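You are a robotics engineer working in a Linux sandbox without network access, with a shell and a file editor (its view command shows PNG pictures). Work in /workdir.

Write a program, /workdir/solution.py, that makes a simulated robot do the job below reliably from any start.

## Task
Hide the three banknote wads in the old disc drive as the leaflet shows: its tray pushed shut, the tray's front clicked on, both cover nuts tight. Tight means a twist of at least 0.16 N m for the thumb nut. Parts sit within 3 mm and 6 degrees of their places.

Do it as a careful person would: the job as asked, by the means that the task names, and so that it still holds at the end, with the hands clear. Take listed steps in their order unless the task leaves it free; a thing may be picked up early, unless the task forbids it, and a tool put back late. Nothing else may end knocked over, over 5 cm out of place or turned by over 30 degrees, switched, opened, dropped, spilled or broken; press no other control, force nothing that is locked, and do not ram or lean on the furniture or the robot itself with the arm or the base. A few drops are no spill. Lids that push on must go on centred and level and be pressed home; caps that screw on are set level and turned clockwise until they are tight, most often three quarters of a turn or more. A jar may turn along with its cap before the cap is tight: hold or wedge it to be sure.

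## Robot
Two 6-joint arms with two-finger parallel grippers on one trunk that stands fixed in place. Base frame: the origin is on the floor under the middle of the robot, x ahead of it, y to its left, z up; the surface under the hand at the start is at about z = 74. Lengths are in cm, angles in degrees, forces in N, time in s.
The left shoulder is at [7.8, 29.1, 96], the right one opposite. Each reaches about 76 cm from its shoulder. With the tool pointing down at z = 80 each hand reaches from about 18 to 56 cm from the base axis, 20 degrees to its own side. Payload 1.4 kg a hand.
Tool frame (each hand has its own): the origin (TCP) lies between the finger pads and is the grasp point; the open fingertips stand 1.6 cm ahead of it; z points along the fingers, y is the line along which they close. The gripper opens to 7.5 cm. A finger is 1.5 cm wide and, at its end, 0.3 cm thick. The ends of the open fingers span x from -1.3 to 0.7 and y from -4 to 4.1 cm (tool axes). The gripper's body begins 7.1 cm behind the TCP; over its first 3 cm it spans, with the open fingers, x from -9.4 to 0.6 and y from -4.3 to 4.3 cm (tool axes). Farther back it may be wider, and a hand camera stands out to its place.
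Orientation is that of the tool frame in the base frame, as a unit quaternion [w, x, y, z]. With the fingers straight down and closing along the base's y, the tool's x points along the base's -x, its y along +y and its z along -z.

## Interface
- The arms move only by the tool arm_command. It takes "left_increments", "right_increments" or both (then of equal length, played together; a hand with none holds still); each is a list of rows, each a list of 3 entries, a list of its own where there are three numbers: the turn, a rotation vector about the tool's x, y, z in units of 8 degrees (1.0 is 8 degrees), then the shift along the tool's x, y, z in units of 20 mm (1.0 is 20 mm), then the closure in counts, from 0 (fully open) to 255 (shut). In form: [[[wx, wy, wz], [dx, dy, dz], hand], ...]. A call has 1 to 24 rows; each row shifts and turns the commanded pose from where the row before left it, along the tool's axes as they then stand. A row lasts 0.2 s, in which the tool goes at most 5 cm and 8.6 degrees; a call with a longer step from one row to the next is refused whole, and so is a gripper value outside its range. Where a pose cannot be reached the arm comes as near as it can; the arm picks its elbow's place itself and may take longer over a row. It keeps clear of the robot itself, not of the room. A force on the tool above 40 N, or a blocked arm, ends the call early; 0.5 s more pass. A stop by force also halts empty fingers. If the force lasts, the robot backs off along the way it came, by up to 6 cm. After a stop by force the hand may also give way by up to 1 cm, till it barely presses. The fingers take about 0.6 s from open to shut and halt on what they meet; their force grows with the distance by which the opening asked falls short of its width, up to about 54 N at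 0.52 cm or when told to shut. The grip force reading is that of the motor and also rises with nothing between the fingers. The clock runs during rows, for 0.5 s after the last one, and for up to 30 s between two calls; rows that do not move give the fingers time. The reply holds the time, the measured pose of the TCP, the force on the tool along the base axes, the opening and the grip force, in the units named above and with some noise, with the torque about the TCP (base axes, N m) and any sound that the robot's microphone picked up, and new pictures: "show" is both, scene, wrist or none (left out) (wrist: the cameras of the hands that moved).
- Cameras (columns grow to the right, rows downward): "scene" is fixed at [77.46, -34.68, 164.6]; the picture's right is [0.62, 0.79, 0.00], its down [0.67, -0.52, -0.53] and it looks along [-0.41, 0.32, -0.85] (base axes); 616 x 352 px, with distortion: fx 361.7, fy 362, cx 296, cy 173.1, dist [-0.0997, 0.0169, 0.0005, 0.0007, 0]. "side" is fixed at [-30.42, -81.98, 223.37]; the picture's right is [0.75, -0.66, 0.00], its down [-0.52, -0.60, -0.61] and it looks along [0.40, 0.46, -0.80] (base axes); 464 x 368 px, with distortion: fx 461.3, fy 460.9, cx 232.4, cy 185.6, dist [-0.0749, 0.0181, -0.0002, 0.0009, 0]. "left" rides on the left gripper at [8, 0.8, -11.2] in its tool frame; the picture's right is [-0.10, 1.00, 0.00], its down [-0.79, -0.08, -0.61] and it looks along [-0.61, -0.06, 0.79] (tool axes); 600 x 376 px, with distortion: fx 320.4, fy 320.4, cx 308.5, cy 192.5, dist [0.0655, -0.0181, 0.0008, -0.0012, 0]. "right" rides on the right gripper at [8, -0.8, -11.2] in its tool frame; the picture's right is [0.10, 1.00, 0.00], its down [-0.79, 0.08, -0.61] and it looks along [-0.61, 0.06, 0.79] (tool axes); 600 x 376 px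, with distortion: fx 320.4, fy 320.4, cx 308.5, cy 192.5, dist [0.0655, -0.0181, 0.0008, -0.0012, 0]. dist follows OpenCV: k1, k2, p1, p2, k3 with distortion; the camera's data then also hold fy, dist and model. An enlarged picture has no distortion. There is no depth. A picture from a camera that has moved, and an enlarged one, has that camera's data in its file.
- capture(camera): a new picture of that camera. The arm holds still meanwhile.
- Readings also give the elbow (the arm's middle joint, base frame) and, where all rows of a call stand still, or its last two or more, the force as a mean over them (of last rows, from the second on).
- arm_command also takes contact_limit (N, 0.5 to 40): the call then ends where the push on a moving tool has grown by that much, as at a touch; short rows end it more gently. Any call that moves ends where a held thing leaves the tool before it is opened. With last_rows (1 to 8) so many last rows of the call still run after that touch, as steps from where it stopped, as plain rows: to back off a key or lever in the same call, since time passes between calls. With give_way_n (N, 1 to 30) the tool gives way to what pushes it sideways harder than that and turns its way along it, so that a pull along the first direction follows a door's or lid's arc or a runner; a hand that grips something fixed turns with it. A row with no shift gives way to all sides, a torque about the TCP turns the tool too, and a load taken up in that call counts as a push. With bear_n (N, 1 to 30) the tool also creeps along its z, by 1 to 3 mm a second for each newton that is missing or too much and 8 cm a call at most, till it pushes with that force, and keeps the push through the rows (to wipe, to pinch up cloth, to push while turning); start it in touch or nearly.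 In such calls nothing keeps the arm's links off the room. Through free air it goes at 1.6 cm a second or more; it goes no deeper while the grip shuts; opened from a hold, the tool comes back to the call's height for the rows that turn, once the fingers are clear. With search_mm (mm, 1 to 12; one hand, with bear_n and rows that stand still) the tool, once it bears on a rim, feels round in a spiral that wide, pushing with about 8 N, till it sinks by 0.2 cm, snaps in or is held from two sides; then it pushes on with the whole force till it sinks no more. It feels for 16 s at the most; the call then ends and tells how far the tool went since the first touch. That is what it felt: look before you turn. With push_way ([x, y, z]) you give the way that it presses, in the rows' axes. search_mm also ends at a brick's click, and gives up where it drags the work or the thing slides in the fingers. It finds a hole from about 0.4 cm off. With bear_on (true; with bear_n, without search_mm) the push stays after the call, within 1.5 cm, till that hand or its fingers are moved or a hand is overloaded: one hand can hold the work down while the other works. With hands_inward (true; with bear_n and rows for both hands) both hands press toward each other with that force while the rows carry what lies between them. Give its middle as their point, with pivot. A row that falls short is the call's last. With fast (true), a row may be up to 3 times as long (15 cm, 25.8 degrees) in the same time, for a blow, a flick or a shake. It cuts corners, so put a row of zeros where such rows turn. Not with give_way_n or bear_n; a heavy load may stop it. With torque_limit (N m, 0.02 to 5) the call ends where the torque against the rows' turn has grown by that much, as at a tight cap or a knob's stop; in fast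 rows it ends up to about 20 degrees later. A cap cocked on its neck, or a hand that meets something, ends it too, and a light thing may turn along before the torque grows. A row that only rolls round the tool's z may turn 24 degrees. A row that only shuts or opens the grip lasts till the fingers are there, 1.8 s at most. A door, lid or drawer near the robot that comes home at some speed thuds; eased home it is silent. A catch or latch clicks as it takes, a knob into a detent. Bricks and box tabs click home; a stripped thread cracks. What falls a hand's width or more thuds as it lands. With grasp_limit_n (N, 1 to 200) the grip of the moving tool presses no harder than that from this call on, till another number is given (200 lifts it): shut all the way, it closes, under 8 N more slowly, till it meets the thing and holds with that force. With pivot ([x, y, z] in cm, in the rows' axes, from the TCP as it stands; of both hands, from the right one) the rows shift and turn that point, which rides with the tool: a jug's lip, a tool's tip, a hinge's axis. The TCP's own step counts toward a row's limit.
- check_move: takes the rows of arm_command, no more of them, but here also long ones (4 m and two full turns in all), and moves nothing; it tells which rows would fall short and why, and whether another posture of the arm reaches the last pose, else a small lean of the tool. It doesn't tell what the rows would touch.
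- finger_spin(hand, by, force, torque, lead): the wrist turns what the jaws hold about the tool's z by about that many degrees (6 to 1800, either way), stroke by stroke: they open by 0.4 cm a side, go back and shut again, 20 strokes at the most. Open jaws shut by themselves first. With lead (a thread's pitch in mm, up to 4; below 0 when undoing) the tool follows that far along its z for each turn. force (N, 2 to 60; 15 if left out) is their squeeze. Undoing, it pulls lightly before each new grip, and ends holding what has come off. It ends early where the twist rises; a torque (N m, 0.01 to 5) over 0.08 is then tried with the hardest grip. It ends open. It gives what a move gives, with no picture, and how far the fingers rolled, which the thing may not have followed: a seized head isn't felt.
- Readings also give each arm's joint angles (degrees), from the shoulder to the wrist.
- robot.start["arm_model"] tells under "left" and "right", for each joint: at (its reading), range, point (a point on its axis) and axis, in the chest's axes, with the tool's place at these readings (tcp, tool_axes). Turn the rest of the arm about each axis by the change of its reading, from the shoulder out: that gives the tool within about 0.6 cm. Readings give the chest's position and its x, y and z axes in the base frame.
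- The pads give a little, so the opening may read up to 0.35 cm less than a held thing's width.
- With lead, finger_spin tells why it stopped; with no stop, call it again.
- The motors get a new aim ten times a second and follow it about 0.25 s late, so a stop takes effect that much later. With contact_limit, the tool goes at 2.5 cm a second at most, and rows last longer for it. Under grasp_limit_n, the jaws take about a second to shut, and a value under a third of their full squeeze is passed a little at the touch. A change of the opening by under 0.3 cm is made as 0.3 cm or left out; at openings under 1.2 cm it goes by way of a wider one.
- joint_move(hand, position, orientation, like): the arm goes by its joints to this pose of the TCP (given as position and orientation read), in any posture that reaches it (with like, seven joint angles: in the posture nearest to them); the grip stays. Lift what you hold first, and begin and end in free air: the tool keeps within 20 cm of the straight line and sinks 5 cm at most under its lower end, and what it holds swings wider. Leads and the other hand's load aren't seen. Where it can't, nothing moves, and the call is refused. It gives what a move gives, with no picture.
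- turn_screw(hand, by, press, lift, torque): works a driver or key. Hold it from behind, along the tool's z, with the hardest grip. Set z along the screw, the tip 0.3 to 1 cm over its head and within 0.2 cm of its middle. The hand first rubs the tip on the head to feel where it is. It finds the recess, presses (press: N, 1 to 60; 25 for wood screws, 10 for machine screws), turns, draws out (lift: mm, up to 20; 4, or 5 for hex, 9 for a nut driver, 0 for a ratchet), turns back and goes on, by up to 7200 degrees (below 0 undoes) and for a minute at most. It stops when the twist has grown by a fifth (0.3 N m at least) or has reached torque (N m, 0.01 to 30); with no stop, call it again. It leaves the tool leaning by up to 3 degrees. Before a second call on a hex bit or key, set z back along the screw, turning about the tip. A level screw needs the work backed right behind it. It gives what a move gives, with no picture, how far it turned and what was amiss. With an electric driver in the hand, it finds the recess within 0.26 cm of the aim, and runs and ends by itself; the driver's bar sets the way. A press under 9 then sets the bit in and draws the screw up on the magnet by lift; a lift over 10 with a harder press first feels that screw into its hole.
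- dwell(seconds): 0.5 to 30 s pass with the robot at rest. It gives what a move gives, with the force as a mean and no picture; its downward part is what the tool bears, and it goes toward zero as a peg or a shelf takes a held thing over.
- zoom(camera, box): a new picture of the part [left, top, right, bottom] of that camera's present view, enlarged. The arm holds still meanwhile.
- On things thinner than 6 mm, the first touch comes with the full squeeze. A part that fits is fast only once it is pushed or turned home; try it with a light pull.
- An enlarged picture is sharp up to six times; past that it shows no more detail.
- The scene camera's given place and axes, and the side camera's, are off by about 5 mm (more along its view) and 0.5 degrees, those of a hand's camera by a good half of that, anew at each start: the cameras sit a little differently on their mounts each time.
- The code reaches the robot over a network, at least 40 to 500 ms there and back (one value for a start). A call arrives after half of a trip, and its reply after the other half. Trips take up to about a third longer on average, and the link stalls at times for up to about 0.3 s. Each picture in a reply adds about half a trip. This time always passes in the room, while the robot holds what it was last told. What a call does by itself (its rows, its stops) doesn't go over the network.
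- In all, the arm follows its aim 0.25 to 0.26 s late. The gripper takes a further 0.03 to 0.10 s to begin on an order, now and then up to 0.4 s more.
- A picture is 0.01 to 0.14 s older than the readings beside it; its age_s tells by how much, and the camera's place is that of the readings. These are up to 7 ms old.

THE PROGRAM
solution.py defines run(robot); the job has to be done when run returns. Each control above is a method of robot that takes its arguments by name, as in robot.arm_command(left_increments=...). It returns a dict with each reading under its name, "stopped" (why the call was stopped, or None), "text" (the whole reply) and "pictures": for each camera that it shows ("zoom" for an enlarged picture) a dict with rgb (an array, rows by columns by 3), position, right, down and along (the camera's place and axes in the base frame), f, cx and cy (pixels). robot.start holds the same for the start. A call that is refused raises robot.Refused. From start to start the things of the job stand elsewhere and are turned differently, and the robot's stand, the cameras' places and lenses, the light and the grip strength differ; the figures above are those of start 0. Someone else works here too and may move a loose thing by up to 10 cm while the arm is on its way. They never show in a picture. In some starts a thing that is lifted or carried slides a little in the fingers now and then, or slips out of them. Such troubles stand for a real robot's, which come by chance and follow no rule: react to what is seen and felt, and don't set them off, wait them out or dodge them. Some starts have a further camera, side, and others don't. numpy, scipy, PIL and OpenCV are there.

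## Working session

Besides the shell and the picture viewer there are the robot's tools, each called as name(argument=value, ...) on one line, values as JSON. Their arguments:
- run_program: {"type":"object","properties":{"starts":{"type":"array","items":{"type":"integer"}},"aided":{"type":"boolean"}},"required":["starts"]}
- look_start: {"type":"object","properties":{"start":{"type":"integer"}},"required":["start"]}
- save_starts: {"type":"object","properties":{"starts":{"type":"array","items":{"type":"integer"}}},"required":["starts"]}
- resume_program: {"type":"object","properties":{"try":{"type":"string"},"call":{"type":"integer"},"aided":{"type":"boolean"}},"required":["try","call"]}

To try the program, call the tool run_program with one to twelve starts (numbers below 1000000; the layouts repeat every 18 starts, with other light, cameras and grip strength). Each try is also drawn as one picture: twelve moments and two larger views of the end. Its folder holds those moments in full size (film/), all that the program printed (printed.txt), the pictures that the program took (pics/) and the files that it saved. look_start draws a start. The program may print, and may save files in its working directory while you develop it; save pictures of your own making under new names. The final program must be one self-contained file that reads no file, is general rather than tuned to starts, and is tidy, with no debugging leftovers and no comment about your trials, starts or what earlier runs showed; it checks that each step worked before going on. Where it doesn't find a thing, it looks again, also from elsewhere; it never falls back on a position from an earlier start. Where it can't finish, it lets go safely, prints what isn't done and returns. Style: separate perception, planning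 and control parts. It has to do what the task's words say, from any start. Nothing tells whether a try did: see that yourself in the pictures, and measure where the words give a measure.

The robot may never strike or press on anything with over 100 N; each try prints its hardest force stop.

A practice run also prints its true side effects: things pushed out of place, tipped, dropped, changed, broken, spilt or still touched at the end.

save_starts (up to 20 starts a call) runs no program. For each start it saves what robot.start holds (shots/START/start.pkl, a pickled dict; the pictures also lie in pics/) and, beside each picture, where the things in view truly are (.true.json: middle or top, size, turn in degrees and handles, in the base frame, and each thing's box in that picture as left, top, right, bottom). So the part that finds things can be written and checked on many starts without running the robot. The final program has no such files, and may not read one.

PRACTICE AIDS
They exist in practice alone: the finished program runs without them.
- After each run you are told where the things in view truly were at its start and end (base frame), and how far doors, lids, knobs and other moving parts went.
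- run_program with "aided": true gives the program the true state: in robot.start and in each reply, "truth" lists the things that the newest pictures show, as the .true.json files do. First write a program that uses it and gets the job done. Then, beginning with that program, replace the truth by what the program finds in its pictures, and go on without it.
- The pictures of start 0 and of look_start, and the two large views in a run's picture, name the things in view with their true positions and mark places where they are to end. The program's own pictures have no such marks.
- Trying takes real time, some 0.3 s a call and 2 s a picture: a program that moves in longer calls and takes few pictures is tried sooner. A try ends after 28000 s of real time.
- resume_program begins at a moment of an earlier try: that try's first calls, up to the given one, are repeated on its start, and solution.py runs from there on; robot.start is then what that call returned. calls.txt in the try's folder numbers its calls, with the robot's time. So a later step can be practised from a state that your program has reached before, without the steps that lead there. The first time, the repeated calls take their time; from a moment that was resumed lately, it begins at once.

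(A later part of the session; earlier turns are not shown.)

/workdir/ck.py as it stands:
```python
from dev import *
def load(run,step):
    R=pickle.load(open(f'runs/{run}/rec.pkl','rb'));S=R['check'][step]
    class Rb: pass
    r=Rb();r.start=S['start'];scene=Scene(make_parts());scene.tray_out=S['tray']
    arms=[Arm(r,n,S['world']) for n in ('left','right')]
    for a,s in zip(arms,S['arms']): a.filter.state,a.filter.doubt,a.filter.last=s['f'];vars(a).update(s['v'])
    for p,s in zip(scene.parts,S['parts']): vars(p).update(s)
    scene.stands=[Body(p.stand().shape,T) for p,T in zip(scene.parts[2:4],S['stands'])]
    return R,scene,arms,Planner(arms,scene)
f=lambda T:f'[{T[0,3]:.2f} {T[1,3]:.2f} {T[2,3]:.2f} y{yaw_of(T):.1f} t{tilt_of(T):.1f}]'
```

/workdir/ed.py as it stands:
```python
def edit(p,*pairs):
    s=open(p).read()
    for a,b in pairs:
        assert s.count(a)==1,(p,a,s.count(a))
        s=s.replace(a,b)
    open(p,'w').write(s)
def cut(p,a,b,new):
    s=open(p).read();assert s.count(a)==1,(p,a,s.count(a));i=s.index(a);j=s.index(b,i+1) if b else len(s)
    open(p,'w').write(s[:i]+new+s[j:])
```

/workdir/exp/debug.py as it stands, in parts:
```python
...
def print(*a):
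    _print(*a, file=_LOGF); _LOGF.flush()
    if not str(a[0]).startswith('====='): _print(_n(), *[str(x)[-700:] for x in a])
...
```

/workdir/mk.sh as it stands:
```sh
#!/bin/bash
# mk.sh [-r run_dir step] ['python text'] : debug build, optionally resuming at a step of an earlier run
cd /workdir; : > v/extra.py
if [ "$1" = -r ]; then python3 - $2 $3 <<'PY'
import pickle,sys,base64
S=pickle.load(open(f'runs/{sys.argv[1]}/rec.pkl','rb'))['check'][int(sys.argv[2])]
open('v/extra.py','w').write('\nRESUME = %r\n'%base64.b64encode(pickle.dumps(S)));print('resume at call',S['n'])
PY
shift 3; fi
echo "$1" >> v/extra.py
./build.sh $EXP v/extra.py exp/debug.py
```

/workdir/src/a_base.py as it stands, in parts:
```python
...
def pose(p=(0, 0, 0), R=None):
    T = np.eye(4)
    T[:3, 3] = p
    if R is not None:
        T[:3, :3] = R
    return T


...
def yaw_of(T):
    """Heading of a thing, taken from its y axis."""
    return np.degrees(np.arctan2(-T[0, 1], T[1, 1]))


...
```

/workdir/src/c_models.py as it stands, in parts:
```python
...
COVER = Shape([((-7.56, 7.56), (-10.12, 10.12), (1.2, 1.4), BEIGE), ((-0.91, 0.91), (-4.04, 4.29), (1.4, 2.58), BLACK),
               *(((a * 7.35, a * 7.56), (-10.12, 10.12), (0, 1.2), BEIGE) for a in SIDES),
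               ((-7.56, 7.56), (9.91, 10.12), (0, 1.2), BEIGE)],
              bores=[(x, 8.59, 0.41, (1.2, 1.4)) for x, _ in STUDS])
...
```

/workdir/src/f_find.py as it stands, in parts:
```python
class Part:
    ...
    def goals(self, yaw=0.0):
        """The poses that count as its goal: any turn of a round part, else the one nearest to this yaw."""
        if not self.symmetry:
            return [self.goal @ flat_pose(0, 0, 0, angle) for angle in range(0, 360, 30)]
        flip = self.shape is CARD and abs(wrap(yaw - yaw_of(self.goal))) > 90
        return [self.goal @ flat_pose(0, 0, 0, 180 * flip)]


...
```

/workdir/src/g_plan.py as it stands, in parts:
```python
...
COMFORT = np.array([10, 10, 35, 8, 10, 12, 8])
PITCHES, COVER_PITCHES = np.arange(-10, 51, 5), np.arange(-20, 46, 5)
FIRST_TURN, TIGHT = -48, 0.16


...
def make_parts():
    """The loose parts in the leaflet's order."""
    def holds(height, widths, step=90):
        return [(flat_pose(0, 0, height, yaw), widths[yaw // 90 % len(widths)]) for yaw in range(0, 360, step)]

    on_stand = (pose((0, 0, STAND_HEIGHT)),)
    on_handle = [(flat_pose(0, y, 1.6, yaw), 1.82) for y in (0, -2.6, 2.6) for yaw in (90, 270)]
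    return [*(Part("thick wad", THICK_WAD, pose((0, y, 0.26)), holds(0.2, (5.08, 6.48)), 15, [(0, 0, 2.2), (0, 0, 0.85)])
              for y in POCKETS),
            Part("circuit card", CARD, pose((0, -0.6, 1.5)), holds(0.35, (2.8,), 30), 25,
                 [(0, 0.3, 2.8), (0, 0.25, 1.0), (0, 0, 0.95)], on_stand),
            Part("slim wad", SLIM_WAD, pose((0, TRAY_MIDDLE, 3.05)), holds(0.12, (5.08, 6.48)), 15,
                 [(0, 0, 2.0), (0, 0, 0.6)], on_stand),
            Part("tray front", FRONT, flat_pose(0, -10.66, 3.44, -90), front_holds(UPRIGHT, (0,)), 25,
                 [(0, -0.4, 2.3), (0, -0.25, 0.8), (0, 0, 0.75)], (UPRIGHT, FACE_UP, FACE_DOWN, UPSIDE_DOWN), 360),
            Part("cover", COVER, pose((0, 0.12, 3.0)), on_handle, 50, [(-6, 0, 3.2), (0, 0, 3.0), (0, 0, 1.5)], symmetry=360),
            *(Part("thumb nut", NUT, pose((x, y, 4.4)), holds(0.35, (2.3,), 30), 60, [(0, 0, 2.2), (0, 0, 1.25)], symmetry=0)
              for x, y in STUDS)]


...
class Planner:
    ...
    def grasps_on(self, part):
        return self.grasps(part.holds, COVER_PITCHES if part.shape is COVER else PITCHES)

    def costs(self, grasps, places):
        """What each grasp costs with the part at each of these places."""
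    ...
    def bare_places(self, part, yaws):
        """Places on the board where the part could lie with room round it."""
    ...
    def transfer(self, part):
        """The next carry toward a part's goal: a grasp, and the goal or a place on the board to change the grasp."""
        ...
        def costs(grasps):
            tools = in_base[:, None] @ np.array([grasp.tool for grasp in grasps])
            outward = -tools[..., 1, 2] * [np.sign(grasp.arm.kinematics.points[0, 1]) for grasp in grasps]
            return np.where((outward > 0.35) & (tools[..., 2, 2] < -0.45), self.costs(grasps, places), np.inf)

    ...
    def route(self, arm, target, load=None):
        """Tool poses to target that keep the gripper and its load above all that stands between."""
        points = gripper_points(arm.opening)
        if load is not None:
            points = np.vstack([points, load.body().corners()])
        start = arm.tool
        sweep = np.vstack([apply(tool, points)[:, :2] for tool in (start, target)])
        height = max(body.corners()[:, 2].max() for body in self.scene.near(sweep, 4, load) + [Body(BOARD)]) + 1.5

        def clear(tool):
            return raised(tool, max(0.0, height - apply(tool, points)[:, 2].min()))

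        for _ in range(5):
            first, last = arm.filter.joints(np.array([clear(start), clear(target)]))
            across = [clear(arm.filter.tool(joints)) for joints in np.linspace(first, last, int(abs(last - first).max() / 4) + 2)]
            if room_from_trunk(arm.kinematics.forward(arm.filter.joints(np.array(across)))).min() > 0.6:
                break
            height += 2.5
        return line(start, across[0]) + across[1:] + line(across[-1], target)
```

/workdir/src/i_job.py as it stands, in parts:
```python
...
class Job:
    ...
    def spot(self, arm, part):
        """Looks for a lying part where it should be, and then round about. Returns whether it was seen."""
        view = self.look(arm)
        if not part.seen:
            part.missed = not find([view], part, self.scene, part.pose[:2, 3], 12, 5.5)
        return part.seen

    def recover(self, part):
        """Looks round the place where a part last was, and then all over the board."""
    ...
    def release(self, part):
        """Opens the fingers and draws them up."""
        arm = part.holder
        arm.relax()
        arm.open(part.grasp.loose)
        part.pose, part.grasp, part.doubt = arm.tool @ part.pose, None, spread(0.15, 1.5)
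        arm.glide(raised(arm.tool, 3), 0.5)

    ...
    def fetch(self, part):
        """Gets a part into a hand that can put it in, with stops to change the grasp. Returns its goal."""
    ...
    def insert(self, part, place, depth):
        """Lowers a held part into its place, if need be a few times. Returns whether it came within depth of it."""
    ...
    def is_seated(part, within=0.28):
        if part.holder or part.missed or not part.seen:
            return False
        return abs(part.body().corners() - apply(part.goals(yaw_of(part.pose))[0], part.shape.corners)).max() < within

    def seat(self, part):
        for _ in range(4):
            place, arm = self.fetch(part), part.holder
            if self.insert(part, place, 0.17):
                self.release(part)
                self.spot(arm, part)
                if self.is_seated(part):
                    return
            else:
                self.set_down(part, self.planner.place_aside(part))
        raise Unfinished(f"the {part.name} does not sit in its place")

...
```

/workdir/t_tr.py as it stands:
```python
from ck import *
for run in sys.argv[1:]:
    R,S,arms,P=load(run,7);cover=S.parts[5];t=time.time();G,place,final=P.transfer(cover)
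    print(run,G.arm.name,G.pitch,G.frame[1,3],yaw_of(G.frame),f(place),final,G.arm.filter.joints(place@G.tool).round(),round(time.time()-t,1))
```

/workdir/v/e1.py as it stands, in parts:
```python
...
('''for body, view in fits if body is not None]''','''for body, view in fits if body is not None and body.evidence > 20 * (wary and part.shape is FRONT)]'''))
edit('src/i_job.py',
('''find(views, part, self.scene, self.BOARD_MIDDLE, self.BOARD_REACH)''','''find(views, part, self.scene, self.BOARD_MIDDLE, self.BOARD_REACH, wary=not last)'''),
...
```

```bash
cd /workdir && python3 - <<'EOF'
from ed import *
edit('src/g_plan.py',
('''        return self.grasps(part.holds, COVER_PITCHES if part.shape is COVER else PITCHES)
''','''        if part.shape is not COVER:
            return self.grasps(part.holds)
        grasps = self.grasps(part.holds, COVER_PITCHES)
        for grasp in grasps:
            grasp.cost += 3 * (grasp.pitch > BLINDING_PITCH)
        return grasps
'''),
('''PITCHES, COVER_PITCHES = np.arange(-10, 51, 5), np.arange(-20, 46, 5)
''','''PITCHES, COVER_PITCHES = np.arange(-10, 51, 5), np.arange(-20, 46, 5)
BLINDING_PITCH = 35  # beyond this lean, a held cover hides the drive from the hand's camera
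'''),
('pose((0, 0.12, 3.0))','pose((0, 0.17, 3.0))'))
EOF
export OMP_NUM_THREADS=1; python3 t_tr.py 033_start59 033_start60 033_start61 033_start62 033_start63 033_start65 033_start68 033_start69 033_start70 033_start71 029_start10 030_start46 032_start44 2>&1 | tail -20
```

```text
033_start59 left -5 0.0 90.0 [-9.00 22.00 0.00 y-0.0 t0.0] False [ 14.  39. 100.  39.  86. 105.] 2.4
Traceback (most recent call last):
  File "/workdir/t_tr.py", line 3, in <module>
    R,S,arms,P=load(run,7);cover=S.parts[5];t=time.time();G,place,final=P.transfer(cover)
               ~~~~^^^^^^^
  File "/workdir/ck.py", line 3, in load
    R=pickle.load(open(f'runs/{run}/rec.pkl','rb'));S=R['check'][step]
                                                      ~~~~~~~~~~^^^^^^
KeyError: 7
```

```bash
cd /workdir && export OMP_NUM_THREADS=1; python3 t_tr.py 033_start61 033_start62 033_start63 033_start65 033_start68 033_start69 033_start70 033_start71 029_start10 030_start46 032_start44 2>&1 | tail -20; for r in 033_start60 033_start61 033_start71; do echo $r; tail -8 runs/$r/printed.txt | cut -c1-250; done
```

```text
033_start61 left 10 0.0 -90.00000000000001 [0.00 0.17 3.00 y-0.0 t0.0] True [ 41.  57.  56.  60.  80. -48.] 0.1
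033_start62 left 35 0.0 -90.00000000000001 [0.00 0.17 3.00 y-0.0 t0.0] True [ 35.  60.  54.  45.  63. -47.] 0.0
033_start63 left 35 0.0 -90.00000000000001 [0.00 0.17 3.00 y-0.0 t0.0] True [ 29.  55.  64.  45.  57. -52.] 2.3
033_start65 left 30 0.0 -90.00000000000001 [0.00 0.17 3.00 y-0.0 t0.0] True [ 42.  57.  59.  44.  66. -46.] 0.1
033_start68 left -20 0.0 90.0 [0.00 0.17 3.00 y-0.0 t0.0] True [ 19.  65.  50.  62.  70. 108.] 0.0
033_start69 left 15 0.0 -90.00000000000001 [0.00 0.17 3.00 y-0.0 t0.0] True [ 33.  58.  54.  60.  79. -58.] 0.0
033_start70 left -20 2.6 90.0 [0.00 0.17 3.00 y-0.0 t0.0] True [ 22.  64.  52.  57.  72. 111.] 2.2
033_start71 left 0 0.0 90.0 [-7.00 20.00 0.00 y-90.0 t0.0] False [21. 60. 60. 63. 90. 18.] 2.3
Traceback (most recent call last):
  File "/workdir/t_tr.py", line 4, in <module>
    print(run,G.arm.name,G.pitch,G.frame[1,3],yaw_of(G.frame),f(place),final,G.arm.filter.joints(place@G.tool).round(),round(time.time()-t,1))
              ^^^^^
AttributeError: 'NoneType' object has no attribute 'arm'
033_start60
89 Starting over: the pose is out of reach
89 Starting over: the pose is out of reach
89 Starting over: the pose is out of reach
89 Starting over: the pose is out of reach
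89 Starting over: the pose is out of reach
89 Starting over: the pose is out of reach
89 The hands are not clear: it went wrong again and again
89 end 89 cpu 83
033_start61
706 Starting over: the pose is out of reach
706 Starting over: the pose is out of reach
706 Starting over: the pose is out of reach
706 Starting over: the pose is out of reach
706 Starting over: the pose is out of reach
706 Starting over: the pose is out of reach
706 The hands are not clear: it went wrong again and again
706 end 706 cpu 147
033_start71
750 Starting over: the pose is out of reach
750 Starting over: the pose is out of reach
750 Starting over: the pose is out of reach
750 Starting over: the pose is out of reach
750 Starting over: the pose is out of reach
750 Starting over: the pose is out of reach
750 Stopped: it went wrong again and again. Not done: second nut tight
772 end 772 cpu 163
```

```bash
cd /workdir && export OMP_NUM_THREADS=1; cat > /tmp/t.py <<'EOF'
import sys; sys.path.insert(0,'/workdir')
from ck import *
for run in sys.argv[1:]:
    R,S,arms,P=load(run,7);cover=S.parts[5]
    print(run,R['check'][7]['world'][:3,3],[f(p.pose) for p in S.parts], [a.barred for a in arms])
    G,place,final=P.transfer(cover)
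    print(G and (G.arm.name,G.pitch,G.frame[1,3],yaw_of(G.frame),f(place),final))
    grasps=P.grasps_on(cover)
    c0=P.costs(grasps,[cover.pose])[0];c1=P.costs(grasps,cover.goals())[0]
    for c in (c0,c1):
        print([(grasps[k].arm.name,int(grasps[k].pitch),grasps[k].frame[1,3],round(yaw_of(grasps[k].frame)),round(c[k],1)) for k in np.argsort(c)[:6]])
    print(len(P.bare_places(cover,range(0,360,30))))
EOF
python3 /tmp/t.py 029_start10 030_start46 032_start44 033_start59
```

```text
029_start10 [54.5  -7.27 74.8 ] ['[0.01 -4.51 0.22 y-0.1 t0.2]', '[0.10 2.61 0.18 y0.0 t0.2]', '[0.04 -0.55 1.48 y0.1 t0.0]', '[0.08 -3.04 2.96 y-0.4 t0.3]', '[-0.01 -10.67 3.55 y-90.0 t0.3]', '[-0.76 0.01 4.47 y89.5 t144.7]', '[-12.79 -15.13 -0.02 y-0.0 t0.0]', '[-13.99 -19.55 0.01 y0.0 t0.0]'] [[], []]
None
[('left', -20, np.float64(0.0), 90, np.float64(inf)), ('left', -15, np.float64(0.0), 90, np.float64(inf)), ('left', -10, np.float64(0.0), 90, np.float64(inf)), ('left', -5, np.float64(0.0), 90, np.float64(inf)), ('left', 0, np.float64(0.0), 90, np.float64(inf)), ('left', 5, np.float64(0.0), 90, np.float64(inf))]
[('right', -15, np.float64(0.0), -90, np.float64(0.4)), ('right', -10, np.float64(0.0), -90, np.float64(0.4)), ('right', -20, np.float64(0.0), -90, np.float64(0.5)), ('right', -5, np.float64(0.0), -90, np.float64(0.6)), ('right', -5, np.float64(-2.6), -90, np.float64(0.9)), ('right', 25, np.float64(0.0), 90, np.float64(0.9))]
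474
030_start46 [53.42 -6.15 74.8 ] ['[-0.03 -4.47 0.24 y0.2 t0.2]', '[-0.03 2.52 0.23 y-0.1 t0.3]', '[0.06 -0.56 1.46 y0.1 t0.2]', '[0.06 -3.11 2.99 y-0.3 t0.3]', '[-0.03 -10.68 3.57 y-90.1 t0.3]', '[2.01 25.15 -0.01 y-0.1 t0.0]', '[-12.87 -15.04 0.01 y-0.0 t0.0]', '[-14.03 -19.65 0.01 y-0.0 t0.0]'] [[], []]
('left', np.int64(-5), np.float64(0.0), np.float64(90.0), '[-9.00 22.00 0.00 y-0.0 t0.0]', False)
[('left', -10, np.float64(0.0), 90, np.float64(0.8)), ('left', -15, np.float64(0.0), 90, np.float64(0.8)), ('left', -5, np.float64(0.0), 90, np.float64(0.9)), ('left', -20, np.float64(0.0), 90, np.float64(1.0)), ('left', 0, np.float64(0.0), 90, np.float64(1.1)), ('left', 25, np.float64(0.0), -90, np.float64(1.5))]
[('right', -15, np.float64(0.0), -90, np.float64(0.4)), ('right', -10, np.float64(0.0), -90, np.float64(0.4)), ('right', -20, np.float64(0.0), -90, np.float64(0.5)), ('right', -5, np.float64(0.0), -90, np.float64(0.7)), ('right', -5, np.float64(-2.6), -90, np.float64(0.9)), ('right', 25, np.float64(0.0), 90, np.float64(0.9))]
474
032_start44 [48.35 -6.77 74.8 ] ['[-0.01 -4.33 0.22 y-0.1 t0.2]', '[0.03 2.66 0.23 y-0.1 t0.3]', '[0.06 -0.55 1.45 y0.1 t0.3]', '[-0.03 -3.09 3.01 y-0.2 t0.2]', '[-2.40 -2.85 0.60 y11.3 t90.0]', '[1.98 25.12 -0.02 y0.0 t0.4]', '[-14.03 -13.58 0.02 y0.0 t0.0]', '[-14.03 -19.56 0.02 y0.0 t0.0]'] [[], []]
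('left', np.int64(35), np.float64(0.0), np.float64(-90.00000000000001), '[0.00 0.17 3.00 y-0.0 t0.0]', True)
[('left', 0, np.float64(0.0), 90, np.float64(0.0)), ('left', 0, np.float64(0.0), -90, np.float64(0.0)), ('left', 5, np.float64(0.0), 90, np.float64(0.0)), ('left', -5, np.float64(0.0), 90, np.float64(0.0)), ('left', 5, np.float64(0.0), -90, np.float64(0.0)), ('left', -5, np.float64(0.0), -90, np.float64(0.0))]
[('right', 10, np.float64(0.0), 90, np.float64(0.1)), ('right', 5, np.float64(0.0), 90, np.float64(0.2)), ('right', 15, np.float64(0.0), 90, np.float64(0.3)), ('right', 20, np.float64(0.0), 90, np.float64(0.5)), ('right', 0, np.float64(0.0), 90, np.float64(0.6)), ('right', 25, np.float64(0.0), 90, np.float64(0.8))]
226
033_start59 [52.75 -6.91 74.8 ] ['[0.03 -4.45 0.22 y0.1 t0.3]', '[0.09 2.64 0.22 y0.0 t0.3]', '[0.06 -0.57 1.48 y-0.0 t0.1]', '[-0.07 -3.04 2.96 y-0.1 t0.3]', '[-0.05 -10.69 3.58 y-89.6 t0.2]', '[1.99 25.18 -0.01 y0.1 t0.2]', '[-12.41 -15.53 -0.01 y-0.0 t0.0]', '[-14.11 -19.60 0.00 y-0.0 t0.0]'] [[], []]
('left', np.int64(-5), np.float64(0.0), np.float64(90.0), '[-9.00 22.00 0.00 y-0.0 t0.0]', False)
[('left', -5, np.float64(0.0), 90, np.float64(0.1)), ('left', -10, np.float64(0.0), 90, np.float64(0.2)), ('left', 0, np.float64(0.0), 90, np.float64(0.2)), ('left', -15, np.float64(0.0), 90, np.float64(0.3)), ('left', 5, np.float64(0.0), 90, np.float64(0.4)), ('left', -20, np.float64(0.0), 90, np.float64(0.5))]
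[('right', -20, np.float64(0.0), -90, np.float64(0.9)), ('right', -15, np.float64(0.0), -90, np.float64(1.0)), ('right', -15, np.float64(-2.6), -90, np.float64(1.4)), ('right', -20, np.float64(-2.6), -90, np.float64(1.5)), ('right', -10, np.float64(-2.6), -90, np.float64(1.6)), ('right', -10, np.float64(0.0), -90, np.float64(1.6))]
226
```

```bash
cd /workdir && python3 - <<'EOF'
from ed import *
edit('src/i_job.py',
('''        for _ in range(4):
            place, arm = self.fetch(part), part.holder
            if self.insert(part, place, 0.17):
                self.release(part)
                self.spot(arm, part)
                if self.is_seated(part):
                    return
            else:
''','''        for _ in range(5):
            place, arm = self.fetch(part), part.holder
            if self.insert(part, place, 0.33 if part.shape is COVER else 0.17):
                self.release(part)
                if not self.spot(arm, part):
                    self.recover(part)
                    self.spot(self.arm_in_use(), part)
                if self.is_seated(part):
                    return
            else:
'''))
EOF
git diff 2>/dev/null | head -5; grep -n "def view_round" -A8 src/i_job.py
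```

```text
114:    def view_round(self, x, y, distance, arms=None):
115-        """Looks at the board round a place."""
116-        for back in (0.4, 0.7, 1.0):
117-            eye = (x, y, 0) + unit(np.array([-back, 0, 1])) * distance
118-            view = self.view_from(grid((x - distance / 6, x + distance / 6), (y - distance / 2, y + distance / 2), [0]), eye, arms)
119-            if view is not None:
120-                return [view]
121-        return []
122-
```

```bash
cd /workdir && python3 - <<'EOF'
from ed import *
edit('src/i_job.py',
('''                    self.spot(self.arm_in_use(), part)
''',''))
EOF
./mk.sh
```

```text
2308 solution.py
```

run_program(starts=[77,78,79,89,82,76])

```text
start 77: the program ran to its end; ended at 2357 s after 1169 calls; force stops 0; side effects: none; picture: runs/036_start77/film.png
truly, at the start (base frame, cm): green banknote wad middle [40.3, 25.4, 75.3], turned -81.0 degrees; green banknote wad middle [41.5, 12.6, 75.3], turned 144.0 degrees; dummy circuit card middle [57.3, -40.5, 76.1], turned -90.0 degrees; slim banknote wad middle [42.3, -40.0, 75.8], turned -90.0 degrees; drive cover middle [55.3, 18.1, 76.1], turned -90.0 degrees; tray front middle [39.2, -7.0, 75.6], turned 180.0 degrees; thumb nut middle [41.0, -22.5, 75.5], turned 96.0 degrees; thumb nut middle [39.3, -26.5, 75.5], turned -90.0 degrees; old drive tray middle [53.3, -22.8, 78.0], slid to 12.5 (shut 0.0, open 12.5); blue parts board middle [49.8, -10.0, 74.8], turned -90.0 degrees; old disc drive middle [53.3, -7.0, 77.3], turned -90.0 degrees
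truly, at the end (base frame, cm): green banknote wad middle [53.3, -4.4, 75.6], turned -90.0 degrees; green banknote wad middle [53.4, -11.3, 75.6], turned -90.0 degrees; dummy circuit card middle [53.3, -7.5, 76.9], turned -90.0 degrees; slim banknote wad middle [53.4, -10.0, 78.1], turned -90.0 degrees; drive cover middle [53.4, -6.9, 79.1], turned -90.0 degrees; tray front middle [53.3, -17.7, 78.3], turned -90.0 degrees; thumb nut middle [48.2, 1.8, 79.9], turned -178.0 degrees; thumb nut middle [58.6, 1.7, 79.9], turned 129.0 degrees
truly, parts that move: old drive tray slides from 0 (shut) to 125 (open) mm: 125 at the start, -0 to 125 on the way, 0 at the end
105 Starting over: the thick wad has slid in the fingers
388 Starting over: stopped in row 5 (right hand): the held thing left the tool; the commanded pose is now the measured one
458 snap
829 Starting over: the thumb nut has slid in the fingers
1169 end 1169 cpu 202

start 78: the program ran to its end; ended at 1384 s after 907 calls; force stops 0; side effects: none; picture: runs/036_start78/film.png
truly, at the start (base frame, cm): green banknote wad middle [34.3, 33.5, 75.3], turned 1.0 degrees; green banknote wad middle [34.4, 22.6, 75.3], turned -128.0 degrees; dummy circuit card middle [52.3, -30.5, 76.1], turned -90.0 degrees; slim banknote wad middle [37.3, -30.0, 75.8], turned -90.0 degrees; drive cover middle [50.3, 28.1, 76.1], turned -90.0 degrees; tray front middle [33.0, 3.0, 75.4], turned 130.0 degrees; thumb nut middle [34.0, -12.5, 75.5], turned -166.0 degrees; thumb nut middle [34.3, -16.5, 75.5], turned -90.0 degrees; blue parts board middle [44.8, 0.0, 74.8], turned -90.0 degrees; old drive tray middle [48.3, -12.8, 78.0], slid to 12.5 (shut 0.0, open 12.5); old disc drive middle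 [48.3, 3.0, 77.3], turned -90.0 degrees; disc drive leaflet middle [73.6, 8.8, 87.3], turned -95.0 degrees
truly, at the end (base frame, cm): green banknote wad middle [48.4, 5.6, 75.6], turned -90.0 degrees; green banknote wad middle [48.3, -1.4, 75.6], turned -90.0 degrees; dummy circuit card middle [48.3, 2.4, 76.9], turned -90.0 degrees; slim banknote wad middle [48.4, -0.1, 78.1], turned -91.0 degrees; drive cover middle [48.4, 3.2, 79.1], turned -90.0 degrees; tray front middle [48.3, -7.7, 78.3], turned -90.0 degrees; thumb nut middle [43.2, 11.7, 79.9], turned -126.0 degrees; thumb nut middle [53.6, 11.7, 79.9], turned -85.0 degrees
truly, parts that move: old drive tray slides from 0 (shut) to 125 (open) mm: 125 at the start, -0 to 125 on the way, 0 at the end
64 Starting over: the hand does not get where it should be
492 snap
907 end 907 cpu 119

start 79: the program ran to its end; ended at 1605 s after 971 calls; force stops 0; side effects: none; picture: runs/036_start79/film.png
truly, at the start (base frame, cm): green banknote wad middle [30.6, 28.5, 75.3], turned -90.0 degrees; green banknote wad middle [30.6, 19.5, 75.3], turned -90.0 degrees; dummy circuit card middle [47.3, -35.5, 76.1], turned -90.0 degrees; slim banknote wad middle [32.3, -35.0, 75.8], turned -90.0 degrees; drive cover middle [45.3, 23.1, 76.1], turned -90.0 degrees; tray front middle [27.5, -3.4, 75.4], turned -86.0 degrees; thumb nut middle [29.3, -15.5, 75.5], turned -90.0 degrees; thumb nut middle [29.3, -21.5, 75.5], turned -90.0 degrees; old drive tray middle [43.3, -17.8, 78.0], slid to 12.5 (shut 0.0, open 12.5); blue parts board middle [39.8, -5.0, 74.8], turned -90.0 degrees; old disc drive middle [43.3, -2.0, 77.3], turned -90.0 degrees; disc drive leaflet middle [69.1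, -12.2, 87.3], turned -96.0 degrees
truly, at the end (base frame, cm): green banknote wad middle [43.3, 0.7, 75.6], turned -90.0 degrees; green banknote wad middle [43.3, -6.3, 75.6], turned -90.0 degrees; dummy circuit card middle [43.3, -2.5, 76.9], turned -90.0 degrees; slim banknote wad middle [43.2, -5.0, 78.1], turned -90.0 degrees; drive cover middle [43.3, -1.8, 79.1], turned -90.0 degrees; tray front middle [43.3, -12.6, 78.3], turned -90.0 degrees; thumb nut middle [48.5, 6.7, 79.9], turned -20.0 degrees; thumb nut middle [38.1, 6.8, 79.9], turned 129.0 degrees
truly, parts that move: old drive tray slides from 0 (shut) to 125 (open) mm: 125 at the start, -0 to 125 on the way, 0 at the end
244 Starting over: stopped in row 1 (right hand): the held thing left the tool; the commanded pose is now the measured one
345 Starting over: the tray front has slid in the fingers
379 Starting over: stopped in row 5 (right hand): the held thing left the tool; the commanded pose is now the measured one
513 snap
770 Starting over: stopped in row 6 (left hand): the held thing left the tool; the commanded pose is now the measured one
971 end 971 cpu 230

start 89: the program ran to its end; ended at 1985 s after 1082 calls; force stops 0; side effects: none; picture: runs/036_start89/film.png
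truly, at the start (base frame, cm): green banknote wad middle [40.6, 23.5, 75.3], turned -90.0 degrees; green banknote wad middle [40.6, 14.5, 75.3], turned -90.0 degrees; dummy circuit card middle [57.3, -40.5, 76.1], turned -90.0 degrees; slim banknote wad middle [42.3, -40.0, 75.8], turned -90.0 degrees; drive cover middle [55.3, 18.1, 76.1], turned -90.0 degrees; tray front middle [39.2, -7.0, 75.6], turned 180.0 degrees; thumb nut middle [39.3, -20.5, 75.5], turned -90.0 degrees; thumb nut middle [37.8, -25.6, 75.5], turned -67.0 degrees; old drive tray middle [53.3, -22.8, 78.0], slid to 12.5 (shut 0.0, open 12.5); blue parts board middle [49.8, -10.0, 74.8], turned -90.0 degrees; old disc drive middle [53.3, -7.0, 77.3], turned -90.0 degrees
truly, at the end (base frame, cm): green banknote wad middle [53.4, -4.2, 75.6], turned -90.0 degrees; green banknote wad middle [53.4, -11.3, 75.6], turned -90.0 degrees; dummy circuit card middle [53.4, -7.5, 76.9], turned -90.0 degrees; slim banknote wad middle [53.4, -10.0, 78.1], turned -90.0 degrees; drive cover middle [53.4, -6.8, 79.1], turned -90.0 degrees; tray front middle [53.4, -17.6, 78.3], turned -90.0 degrees; thumb nut middle [48.2, 1.8, 79.9], turned -139.0 degrees; thumb nut middle [58.6, 1.8, 79.9], turned -99.0 degrees
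truly, parts that move: old drive tray slides from 0 (shut) to 125 (open) mm: 125 at the start, -0 to 125 on the way, 0 at the end
380 snap
439 Starting over: stopped in row 8 (right hand): the held thing left the tool; the commanded pose is now the measured one
728 Starting over: stopped in row 4 (right hand): the held thing left the tool; the commanded pose is now the measured one
1082 end 1082 cpu 127

start 82: the program ran to its end; ended at 167 s after 44 calls; force stops 0; side effects: none; picture: runs/036_start82/film.png
truly, at the start (base frame, cm): green banknote wad middle [41.3, 22.7, 75.3], turned 77.0 degrees; green banknote wad middle [40.6, 14.5, 75.3], turned -90.0 degrees; dummy circuit card middle [57.3, -40.5, 76.1], turned -90.0 degrees; slim banknote wad middle [42.3, -40.0, 75.8], turned -90.0 degrees; drive cover middle [55.3, 18.1, 76.1], turned -90.0 degrees; tray front middle [40.6, -8.1, 75.4], turned -25.0 degrees; thumb nut middle [40.5, -22.0, 75.5], turned 178.0 degrees; thumb nut middle [39.3, -26.5, 75.5], turned -90.0 degrees; old drive tray middle [53.3, -22.8, 78.0], slid to 12.5 (shut 0.0, open 12.5); blue parts board middle [49.8, -10.0, 74.8], turned -90.0 degrees; old disc drive middle [53.3, -7.0, 77.3], turned -90.0 degrees
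truly, at the end (base frame, cm): green banknote wad middle [41.3, 22.7, 75.3], turned 77.0 degrees; green banknote wad middle [46.0, 6.8, 76.2], turned 77.0 degrees; dummy circuit card middle [57.3, -40.5, 76.1], turned -90.0 degrees; slim banknote wad middle [42.3, -40.0, 75.8], turned -90.0 degrees; drive cover middle [55.3, 18.1, 76.1], turned -90.0 degrees; tray front middle [40.6, -8.1, 75.4], turned -25.0 degrees; thumb nut middle [40.5, -22.0, 75.5], turned 178.0 degrees; thumb nut middle [39.3, -26.5, 75.5], turned -90.0 degrees; old drive tray middle [53.3, -22.8, 78.0], slid to 12.5 (shut 0.0, open 12.5)
truly, parts that move: old drive tray slides from 0 (shut) to 125 (open) mm: 125 at the start, 125 to 125 on the way, 125 at the end
19 Starting over: stopped in row 11 (right hand): the held thing left the tool; the commanded pose is now the measured one
43 Stopped: the thick wad was lost from sight. Not done: first thick wad into its pocket; second thick wad into its pocket; circuit card onto its posts; tray pushed shut; slim wad into the tray; tray front clicked on; cover on; first nut tight; second nut tight
44 end 44 cpu 94

start 76: the program ran to its end; ended at 4601 s after 1394 calls; force stops 0; side effects: none; picture: runs/036_start76/film.png
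truly, at the start (base frame, cm): green banknote wad middle [40.6, 38.5, 75.3], turned -90.0 degrees; green banknote wad middle [40.0, 31.1, 75.3], turned 83.0 degrees; dummy circuit card middle [57.3, -25.5, 76.1], turned -90.0 degrees; slim banknote wad middle [42.3, -25.0, 75.8], turned -90.0 degrees; drive cover middle [55.3, 33.2, 76.1], turned -90.0 degrees; tray front middle [39.1, 8.0, 75.6], turned -180.0 degrees; thumb nut middle [38.3, -4.0, 75.5], turned 31.0 degrees; thumb nut middle [37.6, -10.7, 75.5], turned -13.0 degrees; old disc drive middle [53.3, 8.0, 77.3], turned -90.0 degrees; blue parts board middle [49.8, 5.0, 74.8], turned -90.0 degrees; old drive tray middle [53.3, -7.8, 78.0], slid to 12.5 (shut 0.0, open 12.5)
truly, at the end (base frame, cm): green banknote wad middle [53.4, 10.7, 75.6], turned -90.0 degrees; green banknote wad middle [53.4, 3.7, 75.6], turned -90.0 degrees; dummy circuit card middle [53.4, 7.5, 76.9], turned -90.0 degrees; slim banknote wad middle [53.2, 4.9, 78.1], turned -90.0 degrees; drive cover middle [55.3, 33.2, 76.1], turned -90.0 degrees; tray front middle [39.1, 8.0, 75.6], turned -180.0 degrees; thumb nut middle [38.3, -4.0, 75.5], turned 31.0 degrees; thumb nut middle [37.6, -10.7, 75.5], turned -13.0 degrees
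truly, parts that move: old drive tray slides from 0 (shut) to 125 (open) mm: 125 at the start, -0 to 125 on the way, 0.2 at the end
319 Starting over: the tray front could not be picked up
401 Starting over: the tray front could not be picked up
483 Starting over: the tray front could not be picked up
565 Starting over: the tray front could not be picked up
649 Starting over: the tray front could not be picked up
731 Starting over: the tray front could not be picked up
813 Starting over: the tray front could not be picked up
897 Starting over: the tray front could not be picked up
979 Starting over: the tray front could not be picked up
1061 Starting over: the tray front could not be picked up
1145 Starting over: the tray front could not be picked up
1227 Starting over: the tray front could not be picked up
1309 Starting over: the tray front could not be picked up
1393 Starting over: the tray front could not be picked up
1393 Stopped: it went wrong again and again. Not done: tray front clicked on; cover on; first nut tight; second nut tight
1394 end 1394 cpu 1338
```

```bash
cd /workdir && cut -c1-220 runs/036_start82/log.txt | sed -n 1,110p
```

```text
   0  look left 0.71 [ 1.15 -1.57 -0.08 -2.6  -2.58  0.89] 
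   0  look right 0.73 [ 1.57 -1.13 -0.13 -0.91  2.28 -0.66] 
===== 0 finding the parts call 0 cpu 4
   0  survey 
   0    view_from [[-18.   1.   0.] [-18.  37.   0.] [ -6.   1.   0.] [ -6.  37.   0.]] [-25.37  19.    33.43] (left)
   2      look left 0.71 [ 0.06 -0.14  0.01 -0.2   0.12 -0.16] 
   2    view_from  -> View (2) 
   2    view_from [[-18. -40.   0.] [-18.  -4.   0.] [ -6. -40.   0.] [ -6.  -4.   0.]] [-25.37 -22.    33.43] (right)
   4      look right 0.74 [0.01 0.28 0.02 0.24 0.1  0.15] 
   4    view_from  -> View (2) 
   4    find (View View View View) cover Scene (-3.50 -3) (20 42) -> True (0) ('[1.98 25.17 0.00 y-0.1 t0.1]', array([ 0.22, -0.25], dtype=float32))
   4    find (View View View View) circuit card Scene (-3.50 -3) (20 42) -> True (0) ('[4.19 -33.65 0.60 y-0.0 t0.0]', array([-0.31, -0.47], dtype=float32))
   4    find (View View View View) thick wad Scene (-3.50 -3) (20 42) -> True (0) ('[-12.75 21.55 0.00 y-0.1 t0.0]', array([ 0.1 , -0.57], dtype=float32))
   4    find (View View View View) thick wad Scene (-3.50 -3) (20 42) -> True (0) ('[-12.06 29.75 0.00 y166.8 t0.0]', array([ 0.11, -0.56], dtype=float32))
   4    find (View View View View) slim wad Scene (-3.50 -3) (20 42) -> True (0) ('[-10.98 -33.06 0.62 y-0.3 t0.0]', array([ 0.23, -0.51], dtype=float32))
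   4    find (View View View View) tray front Scene (-3.50 -3) (20 42) -> True (0) ('[-12.83 -1.13 0.60 y-25.8 t90.0]', array([ 0.09, -0.39], dtype=float32))
   4    find (View View View View) thumb nut Scene (-3.50 -3) (20 42) -> True (0) ('[-12.84 -15.02 -0.00 y-0.0 t0.0]', array([ 0.4 , -1.51], dtype=float32))
   4    find (View View View View) thumb nut Scene (-3.50 -3) (20 42) -> True (0) ('[-14.05 -19.50 -0.00 y0.0 t0.0]', array([ 0.39, -1.45], dtype=float32))
===== 1 first thick wad into its pocket call 4 cpu 70
   4  seat thick wad
   4    fetch thick wad
   4      transfer thick wad -> (<right p25 h90 w6.48> [0.00 -4.40 0.26 y-0.0 t0.0] True) (0) 
   4      pick thick wad <right p25 h90 w6.48>
   8        look right 0.85 [-0.27 -0.25 -0.32 -0.72  0.37  0.25] wad:0.92/107[-12.73 21.56 -0.02 y-0.1 t0.0] wad:0.87/78 cover:0.84/54
  10        look right 0.85 [ 0.03  0.07  0.04 -0.1  -0.12  0.05] wad:0.90/106[-12.73 21.55 -0.03 y-0.1 t0.0] wad:0.85/82 cover:0.92/45
  12        settle [-12.73 21.09 3.62 y89.9 t155.0] 0.15 -> None (1) [-0.11 -0.02 -0.25  0.15  0.24 -0.04]
  14        look right 0.81 [-0.1  -0.11 -0.05 -0.27  0.26  0.04] wad:0.87/97[-12.71 21.59 -0.05 y-0.2 t0.1] wad:0.77/81 cover:0.92/41
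  15        settle [-12.72 21.12 1.81 y89.8 t154.9] 0.09 2.00 -> None (1) [ 0.02  0.04  0.06  0.12 -0.1   0.  ]
  16        shut 15 -> None (1) (6.44, 14.2)
  18        look right 0.84 [-0.02 -0.03 -0.12 -0.11  0.04 -0.  ] wad*:0.81/57[-12.74 21.36 1.89 y-0.1 t0.9] wad:0.90/49 cover:0.91/47
  18      pick  -> True (14) 
  18    fetch  -> [0.00 -4.40 0.26 y-0.0 t0.0] (14) 
  18    insert thick wad [0.00 -4.40 0.26 y-0.0 t0.0] 0.17
  18      line_up thick wad [0.00 -4.40 0.26 y-0.0 t0.0] [[0.   0.   2.2 ] [0.   0.   0.85]]
  19        STOPPED stopped in row 11 (right hand): the held thing left the tool; the commanded pose is now the measured one
Starting over: stopped in row 11 (right hand): the held thing left the tool; the commanded pose is now the measured one
  19  regroup 
  22    look right 0.85 [ 0.04 -0.04  0.08  0.01 -0.02 -0.18] wad:0.81/36 front:0.72/17 cover:0.82/77
===== 1 first thick wad into its pocket call 22 cpu 72
  22  seat thick wad
  22    fetch thick wad
  22      recover thick wad
  22        view_from [[-7.57 -7.29  0.  ] [-7.57 18.71  0.  ] [ 1.1  -7.29  0.  ] [ 1.1  18.71  0.  ]] [-12.89   5.71  24.14] None
  25          look right 0.76 [-0.28  0.    0.03 -0.09  0.04  0.45] cover:0.90/98
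  25        view_from  -> View (3) 
  25        find (View) thick wad Scene (-3.23 5.71) (14 21) 5.50 -> False (0) ('[-3.23 5.71 6.10 y-0.3 t2.0]', array([ 0.1 , -0.57], dtype=float32))
  25        view_from [[ -8.9  -11.29   0.  ] [ -8.9   22.71   0.  ] [  2.43 -11.29   0.  ] [  2.43  22.71   0.  ]] [-15.86   5.71  31.57] None
  27          look right 0.82 [ 0.06 -0.08  0.02  0.08 -0.03 -0.24] card:0.57/8 cover:0.93/102
  27        view_from  -> View (2) 
  27        find (View) thick wad Scene (-3.23 5.71) (14 21) 5.50 -> False (0) ('[-3.23 5.71 6.10 y-0.3 t2.0]', array([ 0.1 , -0.57], dtype=float32))
  27        view_from [[-18.67 -17.     0.  ] [-18.67  17.     0.  ] [ -7.33 -17.     0.  ] [ -7.33  17.     0.  ]] [-25.63   0.    31.57] None
  29          look right 0.77 [ 0.01 -0.06 -0.06 -0.09  0.09 -0.11] wad:0.87/40 card:0.62/69 front:0.88/100 cover:0.84/52 nut:0.70/20 nut:0.76/21
  29        view_from  -> View (2) 
  29        find (View) thick wad Scene (-13 0) (14 21) 5.50 -> False (0) ('[-3.23 5.71 6.10 y-0.3 t2.0]', array([ 0.1 , -0.57], dtype=float32))
  29        view_from [[-18.67   7.     0.  ] [-18.67  41.     0.  ] [ -7.33   7.     0.  ] [ -7.33  41.     0.  ]] [-25.63  24.    31.57] None
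  32          look left 0.74 [ 0.05  0.01  0.04 -0.05 -0.06  0.18] wad:0.78/76 front:0.83/98 cover:0.92/94
  32        view_from  -> View (3) 
  32        find (View) thick wad Scene (-13 24) (14 21) 5.50 -> False (0) ('[-3.23 5.71 6.10 y-0.3 t2.0]', array([ 0.1 , -0.57], dtype=float32))
  32        view_from [[-18.67 -43.     0.  ] [-18.67  -9.     0.  ] [ -7.33 -43.     0.  ] [ -7.33  -9.     0.  ]] [-25.63 -26.    31.57] None
  35          look right 0.75 [ 0.07 -0.02  0.    0.21 -0.12 -0.4 ] card:0.54/71 wad:0.82/60 front:0.89/74 cover:0.57/7 nut:0.82/18 nut:0.80/18
  35        view_from  -> View (3) 
  35        find (View) thick wad Scene (-13 -26) (14 21) 5.50 -> False (0) ('[-3.23 5.71 6.10 y-0.3 t2.0]', array([ 0.1 , -0.57], dtype=float32))
  35        view_from [[ -3.67 -17.     0.  ] [ -3.67  17.     0.  ] [  7.67 -17.     0.  ] [  7.67  17.     0.  ]] [-10.63   0.    31.57] None
  37          look right 0.82 [-0.32  0.14  0.13  0.15  0.41  0.15] card:0.71/71 cover:0.93/33
  37        view_from  -> View (2) 
  37        find (View) thick wad Scene (2 0) (14 21) 5.50 -> False (0) ('[-3.23 5.71 6.10 y-0.3 t2.0]', array([ 0.1 , -0.57], dtype=float32))
  37        view_from [[-3.67  7.    0.  ] [-3.67 41.    0.  ] [ 7.67  7.    0.  ] [ 7.67 41.    0.  ]] [-10.63  24.    31.57] None
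  40          look left 0.88 [ 0.1   0.06 -0.08  0.13 -0.15 -0.05] cover:0.96/128
  40        view_from  -> View (3) 
  40        find (View) thick wad Scene (2 24) (14 21) 5.50 -> False (0) ('[-3.23 5.71 6.10 y-0.3 t2.0]', array([ 0.1 , -0.57], dtype=float32))
  40        view_from [[ -3.67 -43.     0.  ] [ -3.67  -9.     0.  ] [  7.67 -43.     0.  ] [  7.67  -9.     0.  ]] [-10.63 -26.    31.57] None
  43          look right 0.86 [ 0.04  0.14  0.05  0.16 -0.13  0.05] card:0.79/125
  43        view_from  -> View (3) 
  43        find (View) thick wad Scene (2 -26) (14 21) 5.50 -> False (0) ('[-3.23 5.71 6.10 y-0.3 t2.0]', array([ 0.1 , -0.57], dtype=float32))
  43        find (View View View View View View) thick wad Scene (-3.50 -3) (20 42) 5.50 -> False (0) ('[-3.23 5.71 6.10 y-0.3 t2.0]', array([ 0.1 , -0.57], dtype=float32))
Stopped: the thick wad was lost from sight. Not done: first thick wad into its pocket; second thick wad into its pocket; circuit card onto its posts; tray pushed shut; slim wad into the tray; tray front clicked on; cover
  43  clear_hands 
end 44 cpu 94
```

```bash
cd /workdir && awk '/===== 6/{f=1} f' runs/036_start76/log.txt | cut -c1-220 | sed -n 1,70p; cat show.py
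```

```text
===== 6 tray front clicked on call 240 cpu 81
 240  click_on tray front
 240    set_on_pins tray front
 240      fetch tray front
 240        is_upright tray front
 240          inspect tray front
 240            view_from .. [-27.9   -0.04  17.94]
 244              look left 0.79 [ 0.03  0.02 -0.12  0.23 -0.01 -0.  ] card:0.18/7 wad:0.91/35[0.02 -3.16 2.95 y-0.1 t0.7] front:0.84/125 cover:0.69/14 nut:0.78/22 nut:0.82/24
 244            view_from  -> View (4) 
 244            view_from .. [-0.45 -0.   17.94]
 247              look left 0.81 [ 0.05 -0.17 -0.03 -0.24 -0.2   0.09] wad:0.73/8[-0.05 -3.15 2.98 y-0.3 t0.6] front:0.72/82
 247            view_from  -> View (3) 
 247        is_upright  -> True (7) 
 247        transfer tray front -> (<left p30 h90 w1.21> [0.00 -10.66 3.44 y-90.0 t0.0] True) (0) 
 247        pick tray front <left p30 h90 w1.21>
 249          look left 0.77 [-0.09 -0.04 -0.02  0.07 -0.04 -0.18] wad:0.91/52 front:0.39/59[-14.01 -0.07 0.77 y179.7 t0.0] nut:0.80/20 nut:0.80/16
 249          find (View) tray front Scene [-14.2   -0.05] 12 5.50 -> False (0) ('[-14.20 -0.05 0.77 y-180.0 t0.0]', array([ 0.06, -0.41], dtype=float32))
 249        pick  -> False (2) 
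 249        recover tray front
 249          view_from [[-18.53 -13.05   0.  ] [-18.53  12.95   0.  ] [ -9.87 -13.05   0.  ] [ -9.87  12.95   0.  ]] [-23.86  -0.05  24.14] None
 252            look left 0.83 [ 0.04  0.04 -0.01  0.08 -0.06  0.18] card:0.65/16 wad:0.95/56 cover:0.92/45 nut:0.81/25 nut:0.86/27
 252          view_from  -> View (3) 
 252          find (View) tray front Scene (-14.20 -0.05) (14 21) 5.50 -> True (0) ('[-14.20 -0.06 0.77 y-180.0 t0.0]', array([ 0.06, -0.41], dtype=float32))
 252        is_upright tray front
 252          inspect tray front
 252            view_from .. [-27.94  -0.07  17.95]
 254              look left 0.79 [ 0.01  0.03 -0.11  0.19 -0.01  0.  ] card:0.06/5 wad:0.91/36 front:0.85/124[-14.21 -0.06 0.78 y-180.0 t0.0] cover:0.77/19 nut:0.80/22 nut:0.82/24
 254            view_from  -> View (2) 
 254            view_from .. [-0.45 -0.05 17.94]
 257              look left 0.82 [ 0.   -0.07 -0.02 -0.11 -0.03  0.05] wad:0.83/10 front:0.74/82[-14.17 -0.05 0.75 y180.0 t0.0]
 257            view_from  -> View (3) 
 257        is_upright  -> True (5) 
 257        transfer tray front -> (<left p30 h90 w1.21> [0.00 -10.66 3.44 y-90.0 t0.0] True) (0) 
 257        pick tray front <left p30 h90 w1.21>
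 259          look left 0.76 [-0.04 -0.05  0.02 -0.09 -0.08 -0.11] wad:0.91/57 front:0.41/62[-14.01 -0.08 0.77 y179.6 t0.0] nut:0.79/20 nut:0.76/16
 259          find (View) tray front Scene [-14.2   -0.06] 12 5.50 -> False (0) ('[-14.20 -0.06 0.77 y-180.0 t0.0]', array([ 0.06, -0.41], dtype=float32))
 259        pick  -> False (2) 
 259        recover tray front
 259          view_from [[-18.54 -13.06   0.  ] [-18.54  12.94   0.  ] [ -9.87 -13.06   0.  ] [ -9.87  12.94   0.  ]] [-23.86  -0.06  24.14] None
 262            look left 0.82 [ 0.03  0.03 -0.    0.05 -0.04  0.11] card:0.67/16 wad:0.95/56 cover:0.91/46 nut:0.82/25 nut:0.85/27
 262          view_from  -> View (3) 
 262          find (View) tray front Scene (-14.20 -0.06) (14 21) 5.50 -> True (0) ('[-14.20 -0.08 0.77 y-179.9 t0.0]', array([ 0.06, -0.41], dtype=float32))
 262        is_upright tray front
 262          inspect tray front
 262            view_from .. [-27.94  -0.1   17.95]
 264              look left 0.80 [-0.    0.02 -0.06  0.13 -0.04 -0.  ] card:0.04/5 wad:0.92/40 front:0.86/124[-14.21 -0.06 0.78 y-179.9 t0.0] cover:0.76/17 nut:0.81/21 nut:0.81/24
 264            view_from  -> View (2) 
 264            view_from .. [-0.45 -0.03 17.95]
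 267              look left 0.82 [-0.03 -0.09 -0.02 -0.08  0.01 -0.02] wad:0.75/10 front:0.72/82[-14.18 -0.06 0.76 y180.0 t0.0]
 267            view_from  -> View (3) 
 267        is_upright  -> True (5) 
 267        transfer tray front -> (<left p30 h90 w1.21> [0.00 -10.66 3.44 y-90.0 t0.0] True) (0) 
 267        pick tray front <left p30 h90 w1.21>
 269          look left 0.77 [-0.04 -0.02  0.02  0.02 -0.04 -0.11] wad:0.93/58 front:0.42/57[-14.01 -0.06 0.77 y179.7 t0.0] nut:0.77/20 nut:0.79/16
 269          find (View) tray front Scene [-14.2   -0.06] 12 5.50 -> False (0) ('[-14.20 -0.06 0.77 y-180.0 t0.0]', array([ 0.06, -0.41], dtype=float32))
 269        pick  -> False (2) 
 269        recover tray front
 269          view_from [[-18.54 -13.06   0.  ] [-18.54  12.94   0.  ] [ -9.87 -13.06   0.  ] [ -9.87  12.94   0.  ]] [-23.86  -0.06  24.14] None
 272            look left 0.83 [ 0.01  0.04 -0.01  0.05  0.02  0.17] card:0.65/17 wad:0.94/56 cover:0.92/45 nut:0.82/25 nut:0.86/27
 272          view_from  -> View (3) 
 272          find (View) tray front Scene (-14.20 -0.06) (14 21) 5.50 -> True (0) ('[-14.20 -0.08 0.77 y-179.9 t0.0]', array([ 0.06, -0.41], dtype=float32))
 272        is_upright tray front
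 272          inspect tray front
 272            view_from .. [-27.94  -0.1   17.95]
 274              look left 0.79 [ 0.01  0.01 -0.06  0.09 -0.05 -0.  ] card:0.17/7 wad:0.94/42 front:0.85/124[-14.21 -0.06 0.78 y-179.9 t0.0] cover:0.75/16 nut:0.81/22 nut:0.82/24
 274            view_from  -> View (2) 
 274            view_from .. [-0.45 -0.04 17.94]
 277              look left 0.82 [ 0.02 -0.04 -0.03 -0.06 -0.04  0.03] wad:0.79/8 front:0.74/82[-14.17 -0.06 0.75 y-180.0 t0.0]
 277            view_from  -> View (3) 
 277        is_upright  -> True (5) 
# show.py run [call numbers of looks...] : overlay sheet v/a.png
from dev import *
import argparse
ap=argparse.ArgumentParser();ap.add_argument('run');ap.add_argument('n',nargs='*',type=int);ap.add_argument('-s',type=float,default=1);ap.add_argument('-c',type=int,default=3);ap.add_argument('-b',nargs=4,type=int);ap.add_argument('-p',action='store_true')
A=ap.parse_args()
R=pickle.load(open(f'runs/{A.run}/rec.pkl','rb'));ims=[];names=[];P=make_parts()
for L in R['log']:
    if L['n'] not in A.n: continue
    pic=(R['calls'][L['k']][2] if L['k']>=0 else R['start'])['pictures'][L['arm']]
    v=View(pic,L['carrier'],L['mount']);v.hide_gripper(L['opening']);S=Scene([]);S.tray_out=L['tray']
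    im=overlay(v,[] if A.p else S.fixed()+[Body(P[i].shape,T,held=h) for i,T,h,m,s in L['notes']],s=A.s,mask=not A.p)
    if A.b: b=(np.array(A.b)*A.s).astype(int);im=im[b[1]:b[3],b[0]:b[2]]
    ims.append(im);names.append(L['n'])
sheet(ims,min(A.c,len(ims)),names=names)
```

```bash
cd /workdir && export OMP_NUM_THREADS=1; python3 show.py 036_start76 249 244 -s 1.5 -c 2 && cp v/a.png v/b.png; python3 show.py 036_start82 25 27 29 32 -s 1.2 -c 2 -p
```

```text
(no output)
```

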